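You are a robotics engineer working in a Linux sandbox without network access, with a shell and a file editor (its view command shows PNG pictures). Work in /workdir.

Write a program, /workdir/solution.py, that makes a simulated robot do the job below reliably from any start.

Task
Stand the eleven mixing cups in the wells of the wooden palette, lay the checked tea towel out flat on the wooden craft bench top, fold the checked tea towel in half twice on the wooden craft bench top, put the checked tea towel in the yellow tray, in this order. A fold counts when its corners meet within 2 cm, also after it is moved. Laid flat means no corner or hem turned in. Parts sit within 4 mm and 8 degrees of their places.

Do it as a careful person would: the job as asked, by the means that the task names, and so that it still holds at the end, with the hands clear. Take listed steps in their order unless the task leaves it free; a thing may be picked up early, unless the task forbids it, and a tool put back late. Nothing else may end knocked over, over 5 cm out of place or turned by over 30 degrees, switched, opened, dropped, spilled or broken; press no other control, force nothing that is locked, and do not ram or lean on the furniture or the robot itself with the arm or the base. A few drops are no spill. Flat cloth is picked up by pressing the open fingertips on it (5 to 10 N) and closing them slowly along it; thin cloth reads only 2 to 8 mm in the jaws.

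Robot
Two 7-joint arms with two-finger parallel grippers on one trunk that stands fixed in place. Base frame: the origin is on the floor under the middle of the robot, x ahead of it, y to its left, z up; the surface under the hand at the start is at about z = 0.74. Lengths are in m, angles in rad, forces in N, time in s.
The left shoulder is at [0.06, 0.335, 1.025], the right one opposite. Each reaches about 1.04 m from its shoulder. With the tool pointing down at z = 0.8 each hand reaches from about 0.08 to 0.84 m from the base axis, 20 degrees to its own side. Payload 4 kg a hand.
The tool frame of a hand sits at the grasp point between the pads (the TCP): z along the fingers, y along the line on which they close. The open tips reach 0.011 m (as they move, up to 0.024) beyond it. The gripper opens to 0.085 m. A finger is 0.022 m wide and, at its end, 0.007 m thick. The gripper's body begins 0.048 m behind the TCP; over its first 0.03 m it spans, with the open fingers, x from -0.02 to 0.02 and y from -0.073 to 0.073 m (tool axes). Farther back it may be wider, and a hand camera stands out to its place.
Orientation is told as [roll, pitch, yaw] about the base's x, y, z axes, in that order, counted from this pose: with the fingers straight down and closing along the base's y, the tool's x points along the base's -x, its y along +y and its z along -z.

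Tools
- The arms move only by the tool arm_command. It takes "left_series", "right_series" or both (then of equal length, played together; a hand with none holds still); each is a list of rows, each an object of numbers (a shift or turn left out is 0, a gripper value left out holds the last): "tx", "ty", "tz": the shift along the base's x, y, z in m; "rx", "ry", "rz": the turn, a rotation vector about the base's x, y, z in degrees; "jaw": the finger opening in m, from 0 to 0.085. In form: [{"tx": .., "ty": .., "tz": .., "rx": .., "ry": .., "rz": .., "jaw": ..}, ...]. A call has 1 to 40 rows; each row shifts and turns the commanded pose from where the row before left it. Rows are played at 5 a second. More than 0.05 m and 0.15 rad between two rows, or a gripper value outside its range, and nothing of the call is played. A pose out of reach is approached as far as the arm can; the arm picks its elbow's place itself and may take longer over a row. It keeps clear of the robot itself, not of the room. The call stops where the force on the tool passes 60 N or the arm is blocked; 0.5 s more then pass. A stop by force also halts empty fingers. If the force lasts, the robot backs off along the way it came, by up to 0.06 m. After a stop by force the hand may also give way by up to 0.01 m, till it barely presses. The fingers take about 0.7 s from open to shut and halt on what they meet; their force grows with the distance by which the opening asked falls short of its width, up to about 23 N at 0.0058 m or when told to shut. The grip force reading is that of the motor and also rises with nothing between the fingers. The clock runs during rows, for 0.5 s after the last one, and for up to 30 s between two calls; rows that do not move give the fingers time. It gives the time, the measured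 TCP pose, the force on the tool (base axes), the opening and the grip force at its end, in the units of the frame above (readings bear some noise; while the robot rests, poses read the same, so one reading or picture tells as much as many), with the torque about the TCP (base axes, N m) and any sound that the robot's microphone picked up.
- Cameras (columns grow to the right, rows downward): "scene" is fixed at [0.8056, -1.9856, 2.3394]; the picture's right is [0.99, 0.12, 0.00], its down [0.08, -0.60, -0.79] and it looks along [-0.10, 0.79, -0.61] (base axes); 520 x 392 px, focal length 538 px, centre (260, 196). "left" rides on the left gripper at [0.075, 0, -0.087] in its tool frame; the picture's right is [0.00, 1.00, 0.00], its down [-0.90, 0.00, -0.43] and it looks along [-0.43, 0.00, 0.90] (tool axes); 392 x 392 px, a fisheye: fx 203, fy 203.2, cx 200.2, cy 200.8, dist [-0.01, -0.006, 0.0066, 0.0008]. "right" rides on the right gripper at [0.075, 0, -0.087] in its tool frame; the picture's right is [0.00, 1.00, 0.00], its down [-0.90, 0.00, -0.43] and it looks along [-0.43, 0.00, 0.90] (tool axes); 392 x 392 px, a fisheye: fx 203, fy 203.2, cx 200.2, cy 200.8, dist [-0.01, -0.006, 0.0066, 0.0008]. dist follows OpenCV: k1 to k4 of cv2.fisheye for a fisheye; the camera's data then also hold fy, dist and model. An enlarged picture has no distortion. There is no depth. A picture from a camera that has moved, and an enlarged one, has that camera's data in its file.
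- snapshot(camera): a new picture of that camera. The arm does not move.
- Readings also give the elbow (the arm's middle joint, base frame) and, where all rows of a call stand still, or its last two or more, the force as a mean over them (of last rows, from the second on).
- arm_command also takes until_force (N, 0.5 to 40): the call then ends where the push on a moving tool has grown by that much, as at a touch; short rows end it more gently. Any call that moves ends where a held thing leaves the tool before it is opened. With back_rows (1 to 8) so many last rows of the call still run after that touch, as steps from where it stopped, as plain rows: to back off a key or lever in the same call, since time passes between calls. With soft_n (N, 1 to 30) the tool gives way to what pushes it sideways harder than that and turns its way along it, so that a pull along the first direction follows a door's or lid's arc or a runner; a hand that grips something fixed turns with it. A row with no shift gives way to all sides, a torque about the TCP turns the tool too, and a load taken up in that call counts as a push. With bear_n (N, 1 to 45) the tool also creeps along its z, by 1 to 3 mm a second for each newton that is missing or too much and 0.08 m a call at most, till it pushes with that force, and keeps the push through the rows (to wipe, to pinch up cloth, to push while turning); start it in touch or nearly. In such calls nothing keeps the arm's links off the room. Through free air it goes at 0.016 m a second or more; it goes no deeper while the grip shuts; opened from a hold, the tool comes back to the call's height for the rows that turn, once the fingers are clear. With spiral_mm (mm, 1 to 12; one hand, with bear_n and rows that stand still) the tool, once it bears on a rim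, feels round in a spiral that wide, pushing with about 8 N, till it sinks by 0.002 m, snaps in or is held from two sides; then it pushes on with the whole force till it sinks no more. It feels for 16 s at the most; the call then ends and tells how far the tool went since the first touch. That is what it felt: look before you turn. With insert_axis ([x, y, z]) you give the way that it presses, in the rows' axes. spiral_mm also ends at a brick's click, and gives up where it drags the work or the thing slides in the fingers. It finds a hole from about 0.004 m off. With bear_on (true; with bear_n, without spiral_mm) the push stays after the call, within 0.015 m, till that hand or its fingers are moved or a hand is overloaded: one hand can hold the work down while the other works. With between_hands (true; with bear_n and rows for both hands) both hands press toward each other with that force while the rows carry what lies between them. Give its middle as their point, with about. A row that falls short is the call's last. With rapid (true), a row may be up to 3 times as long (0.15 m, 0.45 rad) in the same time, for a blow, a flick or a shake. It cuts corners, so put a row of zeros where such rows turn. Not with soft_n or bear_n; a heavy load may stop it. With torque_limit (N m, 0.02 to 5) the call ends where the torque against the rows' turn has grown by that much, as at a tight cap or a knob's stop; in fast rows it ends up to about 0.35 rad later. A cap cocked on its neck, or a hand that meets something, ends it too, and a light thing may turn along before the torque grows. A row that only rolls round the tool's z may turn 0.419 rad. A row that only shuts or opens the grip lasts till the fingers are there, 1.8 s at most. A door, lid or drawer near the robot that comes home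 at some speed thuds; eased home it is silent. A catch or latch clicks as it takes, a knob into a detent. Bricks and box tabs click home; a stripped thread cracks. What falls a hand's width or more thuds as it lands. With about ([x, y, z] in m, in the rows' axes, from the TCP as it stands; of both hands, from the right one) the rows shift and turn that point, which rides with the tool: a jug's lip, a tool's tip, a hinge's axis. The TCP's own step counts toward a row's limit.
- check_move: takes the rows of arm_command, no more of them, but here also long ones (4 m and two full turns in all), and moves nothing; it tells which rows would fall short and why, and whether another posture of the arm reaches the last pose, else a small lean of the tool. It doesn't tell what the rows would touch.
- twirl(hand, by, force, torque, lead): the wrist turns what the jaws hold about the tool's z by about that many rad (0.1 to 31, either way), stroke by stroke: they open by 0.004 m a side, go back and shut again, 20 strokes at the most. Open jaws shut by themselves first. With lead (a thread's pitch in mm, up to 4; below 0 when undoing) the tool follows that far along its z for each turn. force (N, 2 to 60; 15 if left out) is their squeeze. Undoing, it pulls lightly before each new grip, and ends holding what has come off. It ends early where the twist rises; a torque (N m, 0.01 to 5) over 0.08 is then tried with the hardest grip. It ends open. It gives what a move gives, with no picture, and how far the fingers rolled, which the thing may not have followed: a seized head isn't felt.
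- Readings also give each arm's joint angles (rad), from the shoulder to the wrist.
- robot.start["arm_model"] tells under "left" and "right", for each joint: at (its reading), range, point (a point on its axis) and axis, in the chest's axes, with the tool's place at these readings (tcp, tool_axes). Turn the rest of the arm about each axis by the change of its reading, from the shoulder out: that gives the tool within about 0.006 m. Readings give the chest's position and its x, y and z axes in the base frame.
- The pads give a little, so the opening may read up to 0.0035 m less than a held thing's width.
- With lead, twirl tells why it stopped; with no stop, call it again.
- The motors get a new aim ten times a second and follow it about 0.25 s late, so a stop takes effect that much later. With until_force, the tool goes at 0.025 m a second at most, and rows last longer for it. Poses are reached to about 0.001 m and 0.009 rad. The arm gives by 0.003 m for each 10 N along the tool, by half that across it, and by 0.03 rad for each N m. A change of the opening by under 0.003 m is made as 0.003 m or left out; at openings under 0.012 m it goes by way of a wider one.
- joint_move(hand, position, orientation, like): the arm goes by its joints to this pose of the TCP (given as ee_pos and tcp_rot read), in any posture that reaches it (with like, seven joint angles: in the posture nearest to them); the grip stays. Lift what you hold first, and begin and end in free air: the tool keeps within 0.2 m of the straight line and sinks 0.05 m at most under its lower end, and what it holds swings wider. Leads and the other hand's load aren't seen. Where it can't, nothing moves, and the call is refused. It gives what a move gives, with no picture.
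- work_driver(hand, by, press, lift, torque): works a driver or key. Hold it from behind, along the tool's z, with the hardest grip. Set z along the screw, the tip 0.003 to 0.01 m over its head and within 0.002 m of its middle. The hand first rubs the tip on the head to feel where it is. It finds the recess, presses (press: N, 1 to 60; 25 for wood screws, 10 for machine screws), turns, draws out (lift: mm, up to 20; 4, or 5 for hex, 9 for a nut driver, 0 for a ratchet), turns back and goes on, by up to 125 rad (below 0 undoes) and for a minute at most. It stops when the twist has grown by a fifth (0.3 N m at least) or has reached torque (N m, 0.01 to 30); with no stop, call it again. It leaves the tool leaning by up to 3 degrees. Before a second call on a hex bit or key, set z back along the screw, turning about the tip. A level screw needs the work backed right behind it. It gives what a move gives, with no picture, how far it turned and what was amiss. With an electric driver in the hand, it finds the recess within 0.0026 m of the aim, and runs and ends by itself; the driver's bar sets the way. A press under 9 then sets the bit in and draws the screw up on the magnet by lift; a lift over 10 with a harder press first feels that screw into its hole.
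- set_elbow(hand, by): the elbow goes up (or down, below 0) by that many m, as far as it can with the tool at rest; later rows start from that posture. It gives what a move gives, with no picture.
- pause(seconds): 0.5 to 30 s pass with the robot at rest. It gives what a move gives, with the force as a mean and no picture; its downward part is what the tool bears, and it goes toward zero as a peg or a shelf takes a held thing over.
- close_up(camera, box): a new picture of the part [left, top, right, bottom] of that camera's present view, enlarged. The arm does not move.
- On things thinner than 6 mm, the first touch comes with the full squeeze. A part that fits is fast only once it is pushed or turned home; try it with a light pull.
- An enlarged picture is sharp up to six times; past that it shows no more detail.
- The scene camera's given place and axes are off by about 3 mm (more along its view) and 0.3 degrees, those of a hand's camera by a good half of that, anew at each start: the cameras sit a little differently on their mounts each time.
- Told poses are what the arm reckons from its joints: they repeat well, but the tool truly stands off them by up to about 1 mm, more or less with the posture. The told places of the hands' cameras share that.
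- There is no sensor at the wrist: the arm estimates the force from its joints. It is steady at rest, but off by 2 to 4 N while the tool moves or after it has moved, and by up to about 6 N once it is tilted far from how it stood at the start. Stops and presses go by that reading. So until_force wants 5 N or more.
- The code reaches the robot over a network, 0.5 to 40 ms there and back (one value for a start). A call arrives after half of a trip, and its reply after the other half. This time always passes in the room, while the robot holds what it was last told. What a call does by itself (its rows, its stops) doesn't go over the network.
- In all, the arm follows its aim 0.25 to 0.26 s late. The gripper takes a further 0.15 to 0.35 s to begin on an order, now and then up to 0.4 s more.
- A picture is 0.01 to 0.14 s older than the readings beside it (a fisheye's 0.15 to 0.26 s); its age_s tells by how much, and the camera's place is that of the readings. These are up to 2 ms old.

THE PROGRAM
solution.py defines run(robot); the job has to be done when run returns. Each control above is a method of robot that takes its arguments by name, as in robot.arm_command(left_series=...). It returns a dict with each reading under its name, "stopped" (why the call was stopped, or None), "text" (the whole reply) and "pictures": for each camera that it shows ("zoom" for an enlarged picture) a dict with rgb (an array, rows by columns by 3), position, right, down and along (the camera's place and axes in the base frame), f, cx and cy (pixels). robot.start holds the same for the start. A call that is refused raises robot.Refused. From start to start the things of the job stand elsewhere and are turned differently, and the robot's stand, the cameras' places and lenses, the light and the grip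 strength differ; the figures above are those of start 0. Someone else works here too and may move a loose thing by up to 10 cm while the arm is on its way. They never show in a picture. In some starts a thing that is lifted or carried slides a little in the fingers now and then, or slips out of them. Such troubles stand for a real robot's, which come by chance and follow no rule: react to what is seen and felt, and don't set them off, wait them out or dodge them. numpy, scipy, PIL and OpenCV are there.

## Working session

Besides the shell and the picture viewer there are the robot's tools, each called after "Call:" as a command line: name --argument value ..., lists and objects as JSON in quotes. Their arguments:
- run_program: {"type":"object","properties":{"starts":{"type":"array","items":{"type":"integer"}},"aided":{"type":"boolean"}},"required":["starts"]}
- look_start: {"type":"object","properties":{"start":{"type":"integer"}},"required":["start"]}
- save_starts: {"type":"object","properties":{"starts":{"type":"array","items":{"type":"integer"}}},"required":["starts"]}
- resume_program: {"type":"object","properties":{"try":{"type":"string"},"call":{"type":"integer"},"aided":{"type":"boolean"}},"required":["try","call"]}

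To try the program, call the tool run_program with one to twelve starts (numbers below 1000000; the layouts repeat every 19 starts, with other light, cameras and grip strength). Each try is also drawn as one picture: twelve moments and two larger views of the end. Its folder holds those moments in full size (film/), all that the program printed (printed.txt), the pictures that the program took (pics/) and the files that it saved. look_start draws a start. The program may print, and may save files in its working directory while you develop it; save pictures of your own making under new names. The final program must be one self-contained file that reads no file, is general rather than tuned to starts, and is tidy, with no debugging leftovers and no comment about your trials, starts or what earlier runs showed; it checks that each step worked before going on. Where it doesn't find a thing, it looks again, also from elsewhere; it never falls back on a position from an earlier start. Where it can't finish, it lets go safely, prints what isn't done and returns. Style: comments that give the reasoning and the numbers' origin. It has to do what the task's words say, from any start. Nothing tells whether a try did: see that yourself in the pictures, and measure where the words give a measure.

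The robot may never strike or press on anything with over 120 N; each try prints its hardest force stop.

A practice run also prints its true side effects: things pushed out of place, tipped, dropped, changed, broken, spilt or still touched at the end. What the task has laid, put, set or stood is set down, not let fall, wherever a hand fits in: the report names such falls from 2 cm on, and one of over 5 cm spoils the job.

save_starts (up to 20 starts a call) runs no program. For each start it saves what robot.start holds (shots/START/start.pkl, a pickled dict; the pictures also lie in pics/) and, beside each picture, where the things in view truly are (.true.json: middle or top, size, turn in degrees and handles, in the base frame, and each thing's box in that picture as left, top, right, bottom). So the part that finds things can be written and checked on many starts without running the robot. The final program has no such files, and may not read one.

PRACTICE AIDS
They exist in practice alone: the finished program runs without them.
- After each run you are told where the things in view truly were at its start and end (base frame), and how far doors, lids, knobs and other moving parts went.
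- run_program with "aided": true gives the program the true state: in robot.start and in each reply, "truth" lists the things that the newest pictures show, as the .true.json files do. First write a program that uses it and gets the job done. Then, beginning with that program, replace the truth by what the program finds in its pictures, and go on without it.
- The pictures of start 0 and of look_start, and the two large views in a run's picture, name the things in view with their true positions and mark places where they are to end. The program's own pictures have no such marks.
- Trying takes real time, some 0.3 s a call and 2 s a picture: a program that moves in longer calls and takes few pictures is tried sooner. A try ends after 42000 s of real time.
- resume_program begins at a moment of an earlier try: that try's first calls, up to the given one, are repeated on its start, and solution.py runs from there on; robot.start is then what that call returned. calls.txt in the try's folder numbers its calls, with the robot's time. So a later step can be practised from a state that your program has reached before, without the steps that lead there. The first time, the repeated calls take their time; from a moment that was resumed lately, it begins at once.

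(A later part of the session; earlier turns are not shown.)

```bash
cd /workdir; cat src/p3*; cat src/p5*
```

```text
# ----------------------------------------------------------------------------------------
# The bench, the green board and the tray. Their sizes are measured, their places are not
# known beforehand.
# ----------------------------------------------------------------------------------------

BOARD_SIZE, BOARD_Z = (0.35, 0.27), BENCH_Z + 0.011
TRAY_SIZE, TRAY_FLOOR_Z, TRAY_RIM_Z = (0.27, 0.22), BENCH_Z + 0.004, BENCH_Z + 0.024
TRAY_YELLOWNESS = 0.55  # the tray's is above 0.65, the woods' below 0.45 even in the shade


@dataclass
class Rectangle:
    centre: np.ndarray
    angle: float  # of the long side
    size: tuple

    @classmethod
    def around(cls, points):
        centre, size, angle = cv2.minAreaRect(np.asarray(points, np.float32) * 1000)
        if size[0] < size[1]:
            size, angle = size[::-1], angle + 90
        return cls(np.array(centre) / 1000, wrap(angle, period=180), tuple(np.array(size) / 1000))

    @property
    def axes(self):
        return np.array([direction(self.angle), direction(self.angle + 90)])

    @property
    def corners(self):
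        signs = np.array([[-1, -1], [1, -1], [1, 1], [-1, 1]])
        return self.centre + (signs * self.size / 2) @ self.axes

    @property
    def leftward(self):
        """Its axis that is nearest to the base's y, and its length along that."""
        side = np.argmax(np.abs(self.axes[:, 1]))
        return self.axes[side] * np.sign(self.axes[side, 1]), self.size[side]

    def outside(self, xy):
        """How far points lie beyond the sides; negative inside."""
        local = (np.asarray(xy)[..., :2] - self.centre) @ self.axes.T
        return np.max(np.abs(local) - np.array(self.size) / 2, axis=-1)


def board_mask(view):
    """The board has a redness of -0.23, and everything else on the bench none or more."""
    green = opened(view.seen & (view.redness < -0.12) & (view.yellowness > 0.0), 1)
    return largest_part(closed(green, 0.02 / view.cell))


def tray_mask(view):
    yellow = view.seen & (view.yellowness > TRAY_YELLOWNESS) & (view.redness < 0.4)
    return ndimage.binary_fill_holes(largest_part(opened(yellow, 2)))


def find_rectangle(eyes, hand, name, mask_of, size, z, near=None):
    """Find a coloured rectangle of known size: look, move over what shows of it and look
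    again until it shows whole. Where nothing shows, the hand searches its side of the bench."""
    side = SIDE[hand]
    search = [(0.48, 0.33 * side), (0.48, 0.05 * side), (0.62, 0.33 * side), (0.40, 0.45 * side)]
    spot = search.pop(0) if near is None else near
    for _ in range(8):
        eyes.arms.move({hand: viewing_pose(hand, spot, 0.43)}, jaw=JAW_MAX, rapid=True)
        view = TopView([eyes.snapshot(hand)], np.subtract(spot, (0.3, 0.45)),
                       np.add(spot, (0.3, 0.45)), z, 0.0015)
        mask = mask_of(view)
        if view.area(mask) > 0.1 * size[0] * size[1]:
            found = Rectangle.around(view.outline(mask))
            log(name, found)  # DEV
            whole = np.abs(np.subtract(found.size, size)).max() < 0.02
            if whole and np.linalg.norm(found.centre - spot) < 0.06:
                return Rectangle(found.centre, found.angle, size), view
            if np.linalg.norm(found.centre - spot) > 0.01:
                spot = found.centre
                continue
        if not search:
            break
        spot = search.pop(0)
    raise Trouble(f"the {name} was not found")


def find_board(eyes, near=None):
    return find_rectangle(eyes, "right", "green board", board_mask, BOARD_SIZE, BOARD_Z, near)


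def find_tray(eyes, near=None):
    return find_rectangle(eyes, "left", "yellow tray", tray_mask, TRAY_SIZE, TRAY_RIM_Z, near)


def near_edge(view):
    """The least x of the bench top in a view; the floor before it is grey."""
    wood = view.seen & (view.yellowness > WOOD_COLOUR[1] / 2) & (view.redness > 0.03)
    xy = view.at_level(view.xy[opened(wood, 0.006 / view.cell)], BENCH_Z)
    return np.percentile(xy[:, 0], 0.5)


def follow_tray(eyes, tray):
    """Where the tray is now, from as much of it as the left hand sees from where it stands:
    somebody may have moved it while the arm was on its way."""
    view = TopView([eyes.snapshot("left")], tray.centre - 0.3, tray.centre + 0.3, TRAY_RIM_Z, 0.003)
    uncovered = view.seen & (view.yellowness > WOOD_COLOUR[1] - 0.05)
    xy, yellow = view.xy[uncovered], view.yellowness[uncovered] > TRAY_YELLOWNESS
    before = np.array([*tray.centre, tray.angle])

    def agreement(fit):
        inside = np.clip(0.5 - Rectangle(fit[:2], fit[2], TRAY_SIZE).outside(xy) / 0.01, 0, 1)
        # What the picture does not decide stays as it was.
        return -np.abs(inside - yellow).sum() - np.abs(fit - before) @ [1000, 1000, 2]

    fit = climb(agreement, before, [0.03, 0.03, 5])
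    log('follow tray', fit - before)  # DEV
    return Rectangle(fit[:2], fit[2], TRAY_SIZE) if np.linalg.norm(fit[:2] - tray.centre) > 0.012 else tray


def wall_grip(tray):
    """The pose that holds the tray by the middle of its right-hand wall, which is 3 mm thick."""
    leftward, breadth = tray.leftward
    wall = tray.centre - (breadth / 2 - 0.002) * leftward
    return tool_pose(at_height(wall, TRAY_FLOOR_Z + 0.009), bearing(leftward) - 90, offset=SHUT_TIP)


def slide_tray(eyes, tray, goal):
    """Slide the tray on to the rectangle `goal`, and return where it is then seen."""
    arms = eyes.arms
    for _ in range(5):
        grip = wall_grip(tray)
        if np.linalg.norm(tray.centre - goal.centre) < 0.012 and abs(grip - wall_grip(goal))[3] < 4:
            return tray
        arms.move({"left": shifted(grip, z=0.07)}, jaw=0.024, rapid=True)
        if follow_tray(eyes, tray) is tray:
            arms.move({"left": shifted(grip, z=0.02)})
            if arms.move({"left": grip}, until_force=10):
                arms.set_jaws(["left"], 0, 0, 0)
                if 0.001 < arms.opening("left") < 0.006:
                    arms.move({"left": wall_grip(goal)}, step=0.02)
                arms.set_jaws(["left"], 0.02)
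        arms.shift(["left"], z=0.07)
        tray, _ = find_tray(eyes, goal.centre)
    raise Trouble("the tray did not slide to where it should")
# ----------------------------------------------------------------------------------------
# Standing the cups in the wells, with the right hand
# ----------------------------------------------------------------------------------------

CUP_OPENING = 0.048    # 7 mm to spare on either side of the rim
CUP_SQUEEZE = 0.02     # well under the cup's width, so that empty jaws read differently
CUP_RELEASE = 0.041    # no wider, for the neighbouring rims are only 18 mm away
# The pads close about a point 5 mm from the cup's centre towards its mouth, and the tips
# reach 7 mm past it. That keeps them 3 mm or more off the palette and the board.
GRIP_ON_AXIS = 0.005
GRIP_IN_TOOL = (0.0, 0.0, tip_length(2 * RIM_RADIUS) - 0.007)
LEAN_RANGE = -30, 60   # beyond these the camera or the gripper's body would touch the board


@dataclass
class CupGrip:
    cup: Cup
    heading: float
    lean: float
    righted: float = 0.0  # by how much its tilt is to be lessened

    @property
    def pose(self):
        return tool_pose(self.cup.centre + GRIP_ON_AXIS * self.cup.axis, self.heading, self.lean,
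                         offset=GRIP_IN_TOOL)

    @property
    def mouth_sign(self):
        """1 if the mouth points to the camera's side of the hand, else -1."""
        return 1 if abs(wrap(self.cup.towards - self.heading)) < 90 else -1

    def moved(self, xy, support_z, heading):
        """The same hold with the cup righted and resting somewhere else."""
        cup = Cup.resting(xy, support_z, self.cup.tilt - self.righted,
                          self.cup.towards + heading - self.heading)
        return CupGrip(cup, heading, self.lean + self.mouth_sign * self.righted)


def plan_grip(cup, others, palette):
    """The best way to take a cup. One that does not stand is taken across its axis, so that
    leaning the hand rights it; the last 25 degrees it tips upright by itself."""
    standing = cup.tilt == 0
    middle = azimuth("right", cup.centre)
    headings = range(-90, 91, 15) if standing else wrap(cup.towards + np.array([0, 180]), middle)
    options = []
    for heading, lean in itertools.product(headings, range(LEAN_RANGE[0], 35, 5)):
        grip = CupGrip(cup, heading, lean)
        if abs(heading - middle) > 160 or not in_reach("right", grip.pose):
            continue
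        swing = LEAN_RANGE[1] - lean if grip.mouth_sign > 0 else lean - LEAN_RANGE[0]
        # If it cannot be righted in one go, it is laid on its side on the board.
        grip.righted = min(swing, cup.tilt if cup.tilt - swing < 25 else max(cup.tilt - 90, 0))
        # The backs of the open fingers, which are up to 11 mm thick at the height of a rim.
        backs = np.array([(x, y) for x in (-0.011, 0, 0.011) for y in (-0.035, 0.035)])
        backs = cup.centre[:2] + backs @ [direction(heading), direction(heading + 90)]
        gaps = [np.linalg.norm(backs - other.centre[:2], axis=1).min() - RIM_RADIUS
                for other in others]
        if palette.outside(cup.centre) > 0:
            gaps.append(palette.outside(backs).min())
        crowding = max(0.0, 0.006 - min(gaps, default=1.0))
        cost = (cup.tilt - grip.righted + lean ** 2 / 40 + 0.02 * abs(heading) + 4000 * crowding)
        options.append((cost, grip))
    if not options:
        raise Trouble("a cup is out of reach")
    return min(options, key=lambda option: option[0])[1]


def distance_to_way(points, start, end):
    along = unit(end - start)
    offsets = np.reshape(points, (-1, 2)) - start
    passed = np.clip(offsets @ along, 0, np.linalg.norm(end - start))
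    return np.linalg.norm(offsets - np.outer(passed, along), axis=1)


class CupJob:
    def __init__(self, eyes):
        self.eyes, self.arms = eyes, eyes.arms
        self.board, view = find_board(eyes)
        self.edge_x = near_edge(view)
        self.palette = calibrate(eyes, palette_on(self.board, view))
        self.cups = []  # all that are known and not in the hand
        self.mistaken = 0  # how many proved not to be there, on a close look

    def from_well(self, xy):
        return np.linalg.norm(well_centres(self.palette) - xy[:2], axis=1).min()

    def support_z(self, xy):
        """A cup that stands beside an edge keeps a whole radius from it."""
        if self.palette.outside(xy) < BASE_RADIUS / 2:
            return WELL_FLOOR_Z if self.from_well(xy) < WELL_RADIUS else PALETTE_Z
        return BOARD_Z if self.board.outside(xy) < BASE_RADIUS / 2 else BENCH_Z

    def is_seated(self, cup):
        """A cup that has entered its well cannot jam; one that has not leans on the edge."""
        return (cup.tilt == 0 and self.from_well(cup.centre) < 0.0035
                and abs(cup.centre[2] - CUP_HEIGHT / 2 - WELL_FLOOR_Z) < 0.003)

    @property
    def seated(self):
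        return sum(map(self.is_seated, self.cups))

    def look_at(self, xy):
        """The cup at a point, or None. Its apparent size tells its distance only within 3 %, so
        an upright one is put on its support, along the line of sight to its rim."""
        near = at_height(xy, self.support_z(xy) + CUP_HEIGHT / 2)
        picture = self.eyes.close_up("right", xy - 0.04, xy + 0.04, near[2])
        dump('cup', pictures=[picture], guess=near)  # DEV
        cup = CupPicture(picture, near).cup_near(xy, self.support_z(xy))
        if cup is None or cup.centre[0] < self.edge_x - 0.003:
            return None
        eye, rim = picture["position"], cup.centre + CUP_HEIGHT / 2 * cup.axis
        support_z = self.support_z(cup.centre)
        # Seen from right above, the wall is hidden, and the tilt is known only within 12 degrees.
        upright = cup.tilt < (7 if unit(eye - rim)[2] < 0.95 else 15)
        if upright and rim[2] - CUP_HEIGHT - support_z < 0.03 * (eye[2] - rim[2]):
            return Cup.resting(along_ray(eye, rim, support_z + CUP_HEIGHT), support_z)
        return Cup(cup.centre) if upright else cup

    def survey(self):
        """Find all the cups, if need be from several places round the board."""
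        board, view = find_board(self.eyes, self.board.centre)
        if np.abs(board.corners - self.board.corners).max() > 0.008:  # somebody has moved it
            self.board = board
            self.palette, _ = fit_wells(self.eyes, palette_on(board, view), 0)
        begun, self.cups = bool(self.cups), []
        if begun:  # aslant, since from right above a cup that leans in its well may pass for upright
            spot = self.palette.centre - (0.15, 0)
            self.arms.move({"right": viewing_pose("right", spot, 0.25, -90)}, rapid=True)
            self.note_cups_at(well_centres(self.palette))
        for offset in ((-0.05, 0), (0, 0.18), (-0.18, 0.1), (-0.1, -0.18), (0.15, -0.1), (0.1, 0.35)):
            if len(self.cups) >= len(WELLS) + self.mistaken or self.seated == len(WELLS):
                break
            spot = board.centre + offset
            self.arms.move({"right": viewing_pose("right", spot, 0.38, -90)}, rapid=True)
            view = TopView([self.eyes.snapshot("right")], spot - 0.35, spot + 0.35, BENCH_Z, 0.0015)
            dump('survey', pictures=[self.eyes.last['right'][0]], edge_x=self.edge_x)  # DEV
            self.note_cups_at(xy for xy in grey_spots(view, self.edge_x)
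                              if board.outside(xy) < 0.08 + np.linalg.norm(offset))
        log('survey', len(self.cups), self.seated, [round(1000 * self.from_well(c.centre), 1) for c in self.cups if self.palette.outside(c.centre) < 0])  # DEV

    def note_cups_at(self, points):
        for xy in points:
            cup = self.look_at(xy) if self.room_at(xy) > 0.02 else None
            if cup and self.room_at(cup.centre) > 0.02:
                self.cups.append(cup)

    def room_at(self, xy):
        """The distance to the nearest cup's centre."""
        return min((np.linalg.norm(cup.centre[:2] - xy[:2]) for cup in self.cups), default=1.0)

    def holds_cup(self):
        return 0.024 < self.arms.opening("right") < 0.039

    def check_hold(self):
        if not self.holds_cup():
            raise Slipped("the hand holds no cup")

    def aim_at(self, cup):
        """Look from just above the grip until the cup is seen where the hand aims. Returns the
        grip, or None if no cup is there."""
        self.cups = [other for other in self.cups if other is not cup]
        grip = plan_grip(cup, self.cups, self.palette)
        for _ in range(4):
            aimed = grip.pose
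            self.arms.move({"right": shifted(aimed, z=0.055)}, jaw=0.06, rapid=True)
            cup = self.look_at(cup.centre[:2])
            if cup is None:
                return None
            grip = plan_grip(cup, self.cups, self.palette)
            if np.all(np.abs(grip.pose - aimed) < [0.006, 0.006, 0.006, 16, 6, 6]):
                break
        return grip

    def take(self, grip):
        log('take', grip); dev_true_cup(grip.cup)  # DEV
        self.arms.move({"right": shifted(grip.pose, z=0.035)}, jaw=CUP_OPENING)
        if not self.arms.move({"right": grip.pose}, until_force=10):
            raise Trouble("a finger met something on its way down to a cup")
        self.arms.set_jaws(["right"], 0.036, CUP_SQUEEZE)
        log('  holds', self.arms.opening('right'))  # DEV
        self.check_hold()

    def carry(self, grip, goal):
        """Bring the held cup to just above its goal, as low as the things on the way allow, so
        that it has not far to fall if it slips."""
        near = distance_to_way([cup.centre[:2] for cup in self.cups],
                               grip.cup.centre[:2], goal.cup.centre[:2]) < 0.048
        tops = [cup.centre[2] + cup.height_above_support
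                for cup in itertools.compress(self.cups, near)]
        height = max([PALETTE_Z, *tops]) + CUP_HEIGHT / 2 + (0.016 if grip.cup.tilt else 0.008)
        height = max(height, grip.cup.centre[2] + 0.014)
        up, over = (shifted(hold.pose, z=height - hold.cup.centre[2]) for hold in (grip, goal))
        self.arms.move({"right": up}, step=0.02)
        self.arms.move({"right": over}, step=0.03)
        self.check_hold()

    def let_go(self):
        self.arms.set_jaws(["right"], CUP_RELEASE)
        self.arms.shift(["right"], z=0.05, step=0.02)

    def stand_in_well(self, grip, well):
        goal = grip.moved(well, WELL_FLOOR_Z, 0.0)
        self.carry(grip, goal)
        self.arms.move({"right": goal.pose}, step=0.004, until_force=6)
        log('  inserted', self.arms.pose('right') - goal.pose, self.arms.force('right'))  # DEV
        if self.arms.pose("right")[2] > goal.pose[2] + 0.003:  # it bears on the well's edge
            self.arms.set_jaws(["right"], CUP_SQUEEZE, CUP_SQUEEZE, bear_n=6, spiral_mm=5)
            log('  spiral', self.arms.readings['text'][-300:], self.arms.pose('right') - goal.pose)  # DEV
        self.let_go()
        cup = self.look_at(well)
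        if not (cup and self.is_seated(cup)):
            raise Trouble("a cup did not go into its well")
        log('  seated', cup.centre[:2] - well); dev_true_cup(cup)  # DEV
        self.cups.append(cup)

    def set_on_board(self, grip):
        """At the spot with the most room around it."""
        steps = np.linspace(-0.5, 0.5, 25)
        spots = np.array(list(itertools.product(steps, steps))) * BOARD_SIZE
        spots = self.board.centre + spots @ self.board.axes
        room = [-self.board.outside(spots), self.palette.outside(spots),
                [self.room_at(spot) - RIM_RADIUS for spot in spots]]
        goal = grip.moved(spots[np.argmax(np.min(room, axis=0))], BOARD_Z, -90.0)
        self.carry(grip, goal)
        self.arms.move({"right": goal.pose}, step=0.004, until_force=6)
        log('  set down', goal, self.arms.pose('right') - goal.pose, self.arms.force('right'))  # DEV
        self.let_go()
        self.cups.append(goal.cup if goal.cup.tilt > 45 else Cup(goal.cup.centre))

    def free_hand(self):
        """After a failed step: a cup that is still held is set down where it is."""
        if self.holds_cup():
            depth = self.arms.pose("right")[2] - BENCH_Z - CUP_HEIGHT
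            self.arms.shift(["right"], z=-depth, step=0.005, until_force=8)
            self.arms.set_jaws(["right"], CUP_RELEASE)
        if self.arms.pose("right")[2] < BENCH_Z + 0.12:
            self.arms.shift(["right"], z=0.06, step=0.02)

    def fill_wells(self):
        """The far wells first and the nearest cups first, so that the way stays clear. Cups that
        have fallen over come last, when there is room to right them on the board. Returns
        whether any had to be moved."""
        moved = False
        for _ in range(3 * len(WELLS)):
            loose = [cup for cup in self.cups if not self.is_seated(cup)]
            if not loose or self.seated == len(WELLS):
                break
            grip = self.aim_at(min(loose, key=lambda cup: self.palette.outside(cup.centre)
                                   + (self.board.outside(cup.centre) > 0)))
            if grip is None:
                log('MISTAKEN')  # DEV
                self.mistaken += 1
            elif self.is_seated(grip.cup):  # the closer look counts
                self.cups.append(grip.cup)
            else:
                moved = True
                self.take(grip)
                free = [well for well in well_centres(self.palette) if self.room_at(well) > 0.045]
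                if grip.cup.tilt == 0 and free:
                    self.stand_in_well(grip, max(free, key=lambda well: well[0] - 0.1 * well[1]))
                else:
                    self.set_on_board(grip)
        return moved

    def do(self):
        """Until all cups are seen in their wells, with none moved since."""
        for _ in range(15):
            try:
                self.free_hand()
                self.survey()
                if not self.fill_wells() and self.seated == len(WELLS):
                    self.free_hand()
                    return
            except Trouble as trouble:
                report(trouble)
        self.free_hand()
        raise Trouble(f"only {self.seated} cups are seen in their wells")
```

```bash
cd /workdir && wc -l src/*.py && cat src/p6*.py
```

```text
    76 src/p0_head.py
   243 src/p1_arms.py
   158 src/p2_views.py
   139 src/p3_bench.py
   188 src/p4_cups_seen.py
   277 src/p5_cups_job.py
   293 src/p6_towel_seen.py
   400 src/p7_towel_hands.py
   408 src/p8_towel_job.py
   133 src/p9_run.py
  2315 total
# ----------------------------------------------------------------------------------------
# Seeing the towel
#
# It measures 8 x 6 checks. A pink stripe runs along two sides of every check, and stripes
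# are red where they cross. So one corner has a stripe along both its hems, the opposite
# one along neither, and the other two along one hem each.
# ----------------------------------------------------------------------------------------

CHECK, STRIPE = 0.0488, 0.0145
TOWEL_LENGTH, TOWEL_WIDTH = 8 * CHECK, 6 * CHECK
TOWEL_DIAGONAL = np.hypot(TOWEL_LENGTH, TOWEL_WIDTH)
LAYER = 0.002
CLOTH_Z = BENCH_Z + LAYER
# The pattern's misfit is 0.06 to 0.13 at a flat corner and up to 0.2 at a wavy one. Where a
# fold only looks like a corner, it is 0.22 or more.
REAL_MISFIT = 0.21


def stripe_at(distance):
    """1 on a stripe and 0 off it, at this distance from a striped hem; blurred like a picture."""
    off_middle = np.abs(wrap(distance - STRIPE / 2, period=CHECK))
    return np.clip(0.5 + (STRIPE / 2 - off_middle) / 0.004, 0.0, 1.0)


@dataclass
class Corner:
    """A point that juts out of the towel's outline."""
    point: np.ndarray
    hems: np.ndarray  # unit vectors along its two sides
    stripes: tuple    # for each, 1 if it sets out across a stripe, and -1 if across white
    misfit: float     # how unlike a real, flat corner it looks

    @property
    def real(self):
        return self.misfit < REAL_MISFIT

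    @property
    def inward(self):
        return unit(self.hems.sum(axis=0))

    def facing(self, point):
        """The same corner, with that hem first which leads towards a point."""
        order = 1 if (self.hems[0] - self.hems[1]) @ (point - self.point) > 0 else -1
        return Corner(self.point, self.hems[::order], self.stripes[::order], self.misfit)


@dataclass
class Hem:
    """A stretch of hem by which the towel can be lifted."""
    ends: tuple  # as corners that face each other; the first one is real
    length: float

    @property
    def flat(self):
        return self.ends[1].real


class TowelView(TopView):
    """A top view with the towel picked out."""

    def __init__(self, pictures, low, high, edge_x, z=CLOTH_Z):
        super().__init__(pictures, low, high, z, 0.001)
        usable = self.seen & (self.xy[..., 0] > edge_x)
        usable &= self.brightness > np.median(self.brightness[usable]) - 0.95  # no grippers
        # Wood is no more red than yellow; the squares are by 0.8, or by 0.5 when blurred.
        squares = opened(usable & (self.redness - self.yellowness > 0.35), 2)
        if self.area(squares) < STRIPE ** 2:
            raise OutOfSight("the towel is not in sight")
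        # The cloth next to the red squares shows what its colours are in this light.
        beside = usable & (cv2.dilate(squares.astype(np.uint8), disc(12)) > 0)
        beside &= ~squares
        cloth_level = np.percentile(self.yellowness[beside], 35)
        paleness = np.clip((cloth_level + 0.16 - self.yellowness) / 0.12, 0.0, 1.0)
        pale = usable & (paleness > 0.5)
        pale &= self.redness > np.percentile(self.redness[beside & pale], 15) - 0.17  # not green
        pale = opened(pale | squares, 2)
        self.cloth = ndimage.binary_fill_holes(largest_part(closed(pale, 2), squares))
        self.bare = usable & (paleness < 0.5)
        self.cover = cv2.GaussianBlur(np.float32(~self.bare | self.cloth), (0, 0), 1.5)
        # 0 for white, 1 for pink and 2 for red: the number of stripes at each place.
        white = np.percentile(self.redness[self.cloth], 25)
        self.stripes = np.interp(self.redness - white, [0.0, 0.165, 0.8], [0, 1, 2])
        self.edge = self.outline(self.cloth)
        self.centre = self.xy[self.cloth].mean(axis=0)
        self.cut_off = self.sample(ndimage.distance_transform_edt(self.seen), self.edge) < 6

    @cached_property
    def corners(self):
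        """The sharp points of the outline, those most like a real corner first."""
        edge = ndimage.gaussian_filter1d(self.edge, 2.0, axis=0, mode="wrap")
        ahead, behind = np.roll(edge, -18, axis=0) - edge, np.roll(edge, 18, axis=0) - edge
        angles = np.degrees(np.arctan2(cross(ahead.T, behind.T), (ahead * behind).sum(axis=1)))
        angles %= 360
        sharpest = angles == ndimage.minimum_filter1d(angles, 25, mode="wrap")
        sharpest &= ~self.cut_off
        found = [self.match_corner(edge[i], bearing(ahead[i]), bearing(ahead[i]) + angles[i])
                 for i in np.flatnonzero(sharpest & (angles < max(135, angles.min() + 15)))]
        if not found:
            raise OutOfSight("no tip of the towel shows")
        return sorted(found, key=lambda corner: corner.misfit)

    def shortfall(self, point):
        """How near the outline comes to a point."""
        return np.linalg.norm(self.edge - point, axis=1).min()

    def match_pattern(self, guess, u, v, depth, phase=0.0):
        """Fit a patch of the pattern, and any bare bench beside it, near a guess. Its points
        lie u and v along the guess's hems, and `depth` inside the cloth's edge."""
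        on_cloth, by_hem = depth > 0.002, (depth < 0.01) & (u + v < 0.045) & (depth.min() < 0)
        cover = np.clip(0.5 + depth[by_hem] / 0.004, 0.0, 1.0)
        pattern = stripe_at(guess.stripes[0] * (u + phase)) + stripe_at(guess.stripes[1] * v)

        def placed(fit):
            hems = direction([bearing(hem) for hem in guess.hems] + fit[2:4]).T
            return guess.point + fit[:2], hems

        def misfits(fit):
            point, hems = placed(fit)
            xy = point + (np.stack([u, v], axis=1) * (1 + fit[4:])) @ hems
            return np.concatenate([
                (self.sample(self.stripes, xy) - pattern)[on_cloth] / np.sqrt(on_cloth.sum()),
                (self.sample(self.cover, xy[by_hem]) - cover) / np.sqrt(2 * by_hem.sum() + 1),
                # Cloth shears and wrinkles a little, but hardly stretches.
                [0.4 * hems[0] @ hems[1], *fit[4:]]])

        best = least_squares(misfits, np.zeros(6), x_scale=[0.002, 0.002, 4, 4, 0.05, 0.05],
                             max_nfev=20, ftol=1e-3)
        return Corner(*placed(best.x), guess.stripes, float(np.linalg.norm(best.fun)))

    def match_corner(self, point, first, second):
        """The kind of corner that best fits a point of the outline whose sides run at these
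        bearings."""
        u, v = np.mgrid[-0.009:0.075:0.003, -0.009:0.075:0.003]
        u, v = u[u + v < 0.105], v[u + v < 0.105]
        square = direction((first + second) / 2 + np.array([-45, 45])).T
        corner = min((self.match_pattern(Corner(point, square, stripes, 0), u, v, np.minimum(u, v))
                      for stripes in itertools.product((1, -1), repeat=2)),
                     key=lambda match: match.misfit)
        # The pattern fits a corner whose very tip is turned in, but the outline stops short.
        corner.misfit += 15 * max(self.shortfall(corner.point) - 0.005, 0)
        if not corner.real:
            corner.point, corner.hems = point, direction([first, second]).T
        return corner

    def follow_hem(self, corner):
        """Follow a real corner's first hem, half a check at a time, as far as the pattern fits,
        and yield the stretches that end beside the bare bench. If nothing lies across the hem,
        the one to the crumpled tip at its other end comes last."""
        u, v = (grid.ravel() for grid in np.mgrid[-0.058:-0.003:0.003, 0.003:0.058:0.003])
        length, stride = 1.5 * CHECK, CHECK / 2
        end = replace(corner, point=corner.point + length * corner.hems[0])
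        while length < TOWEL_LENGTH - stride / 2:
            guess = replace(end, point=end.point + stride * end.hems[0])
            match = self.match_pattern(guess, u, v, v, length + stride)
            if match.misfit > 0.3 or np.linalg.norm(match.point - guess.point) > 0.008:
                break
            end, length = match, length + stride
            beside, within = [[-0.005, -0.01], [-0.03, -0.01]], [[-0.006, 0.006]]
            if end.real and self.is_bare(end.point + beside @ end.hems) \
                    and not self.is_bare(end.point + within @ end.hems):
                yield Hem((corner, replace(end, hems=end.hems * [[-1], [1]])), length)
        for tip in self.corners:
            chord = tip.point - corner.point
            distance = np.linalg.norm(chord)
            if not tip.real and length < distance < TOWEL_LENGTH + 0.02 \
                    and chord @ corner.hems[0] > distance * np.cos(np.radians(14)):
                beside = np.linspace(corner.point, tip.point, 10) - 0.02 * corner.hems[1]
                if length > 0.6 * distance or self.is_bare(beside):
                    yield Hem((corner, tip), distance)

    @cached_property
    def box(self):
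        return Rectangle.around(self.edge)

    def square_corner(self, *signs):
        """Where two sides meet if the towel lies square to the base; the signs of x and y tell
        which corner. The sides are taken 3 cm from it, because its tip may be round."""
        inner = max(self.box.corners, key=lambda corner: corner @ signs) - 0.03 * np.array(signs)
        offsets = (self.edge - inner) * signs
        bands = [self.edge[(offsets[:, axis] > 0) & (np.abs(offsets[:, 1 - axis]) < 0.012), axis]
                 for axis in (0, 1)]
        if min(map(len, bands)) < 10:
            raise OutOfSight("a corner of the towel does not show")
        return np.array([np.median(band) for band in bands])

    @cached_property
    def outer_corners(self):
        """The corners nearest to those of the box: near right, far right, far left, near left."""
        points = sorted(self.box.corners, key=lambda point: bearing(point - self.box.centre))
        return [min(self.corners, key=lambda corner, point=point: np.linalg.norm(corner.point - point))
                for point in points]

    @property
    def share(self):
        """How much of the towel's area it covers."""
        return self.area(self.cloth) / (TOWEL_LENGTH * TOWEL_WIDTH)

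    @property
    def is_open(self):
        """Whether no more than a small corner can be turned in."""
        return bool(self.share > 0.97)

    def is_bare(self, points):
        return self.sample(self.cover, points).mean() < 0.25

    def is_whole(self, hem):
        end = hem.ends[1]
        return hem.flat and self.is_bare(end.point + [[-0.01, 0.01], [-0.01, 0.03]] @ end.hems)

    @cached_property
    def hems(self):
        """The best first: a whole hem, else the longest; a crumpled end counts against it."""
        def merit(hem):
            quality = 1 + 2 * self.is_whole(hem) - sum(end.misfit for end in hem.ends)
            return hem.length + CHECK * hem.flat * quality

        found = [hem for corner in self.corners if corner.real for along in corner.hems
                 for hem in self.follow_hem(corner.facing(corner.point + along))]
        return sorted(found, key=merit, reverse=True)


@dataclass
class TopLayer:
    """The uppermost layer of the flat or folded towel. A place on it is counted from one of its
    corners, along the long hem and along the short one."""
    view: TowelView
    axes: np.ndarray
    stripes: np.ndarray  # as those of a corner
    size: np.ndarray

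    @classmethod
    def of_flat(cls, view):
        corner = min(view.outer_corners, key=lambda corner: corner.misfit)
        axes = view.box.axes * np.sign(view.box.axes @ (view.centre - corner.point))[:, None]
        stripes = corner.facing(corner.point + axes[0]).stripes
        return cls(view, axes, np.array(stripes), np.array([TOWEL_LENGTH, TOWEL_WIDTH]))

    def seen_in(self, view):
        """The same layer in a new view, with its corner at the far right."""
        left = view.box.leftward[0]
        return replace(self, view=view, axes=np.array([direction(bearing(left) + 90), left]))

    def find(self, place):
        """Where a place lies, by the phase of the stripes in the check around it. The outline
        alone would be misled by wrinkles, and by lower layers that stick out."""
        view = self.view
        guess = view.centre + (place - self.size / 2) @ self.axes
        local = (view.xy[view.cloth] - guess) @ self.axes.T
        weights = view.stripes[view.cloth] * (np.abs(local).max(axis=1) < CHECK / 2)
        wave = weights @ np.exp(2j * np.pi * (local + place - self.stripes * STRIPE / 2) / CHECK)
        return guess + np.angle(wave) / (2 * np.pi) * CHECK @ self.axes

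    def outline(self):
        """That of all layers, as places on this one."""
        places = np.array(list(itertools.product(
            *(np.linspace(0.04, side - 0.04, round(side / CHECK)) for side in self.size))))
        points = at_height([self.find(place) for place in places], 1)
        return at_height(self.view.edge, 1) @ np.linalg.lstsq(points, places, rcond=None)[0]

    def least_gap(self):
        """How near the four corners of the once folded towel can come in the second fold, whose
        inner layer gains 8 mm. A lower layer that lies askew or is longer shows in the outline."""
        u, v = self.outline().T
        by_hem = (u > 0.005) & (u < 0.04)
        sides = [np.median(v[by_hem & (side * (v - TOWEL_WIDTH / 2) > 0)]) for side in (-1, 1)]
        leftward = TOWEL_WIDTH - sum(sides)
        longer = max(-np.median(u[(np.abs(v - across) < 0.02) & (u < 0.1)])
                     for across in (0.035, TOWEL_WIDTH - 0.035))
        log('  strip longer', round(longer * 1000, 1), 'leftward', round(leftward * 1000, 1))  # DEV
        return np.hypot(longer, max(abs(leftward), abs(leftward + 0.008)))

    def corner_gap(self):
        """How far apart the four corners of the twice folded towel lie. A longer layer shows in
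        the outline. The lowest one may be shorter and hidden, but its corner is the mirror
        image of the top one in the second fold."""
        u, v = self.outline().T
        # A corner ends 1 to 2 mm short of where its hems would meet.
        top, longest = 0.0015 + np.array([(0, 0), (u[v < 0.04].min(), v[u < 0.04].min())])
        on_fold = (v > 0.75 * self.size[1]) & (u > 0.015) & (u < 0.15)
        slope, width = np.polyfit(u[on_fold], v[on_fold], 1)
        mirrored = -slope * TOWEL_WIDTH, 2 * width - TOWEL_WIDTH + 0.01  # the loop takes up 1 cm
        lowest = np.clip(mirrored, longest, (max(u.max() - self.size[0], longest[0]), np.inf))
        log('  layers', (np.array([top, longest, lowest]) * 1000).round().tolist())  # DEV
        return max(np.linalg.norm(a - b) for a, b in itertools.combinations((top, longest, lowest), 2))

    def fills_its_size(self):
        """Layers that miss each other by 2 cm make the towel 1 cm larger if they lie in line,
        and widen the box around it if they lie askew."""
        view = self.view
        sides = np.sqrt(12 * np.linalg.eigvalsh(np.cov(view.xy[view.cloth].T)))  # of a rectangle
        body, box = sides - sorted(self.size), np.sort(view.box.size) - sorted(self.size)
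        dev_gap(view, body, box)  # DEV
        return np.abs(body).max() < 0.009 and box.max() < 0.017
```

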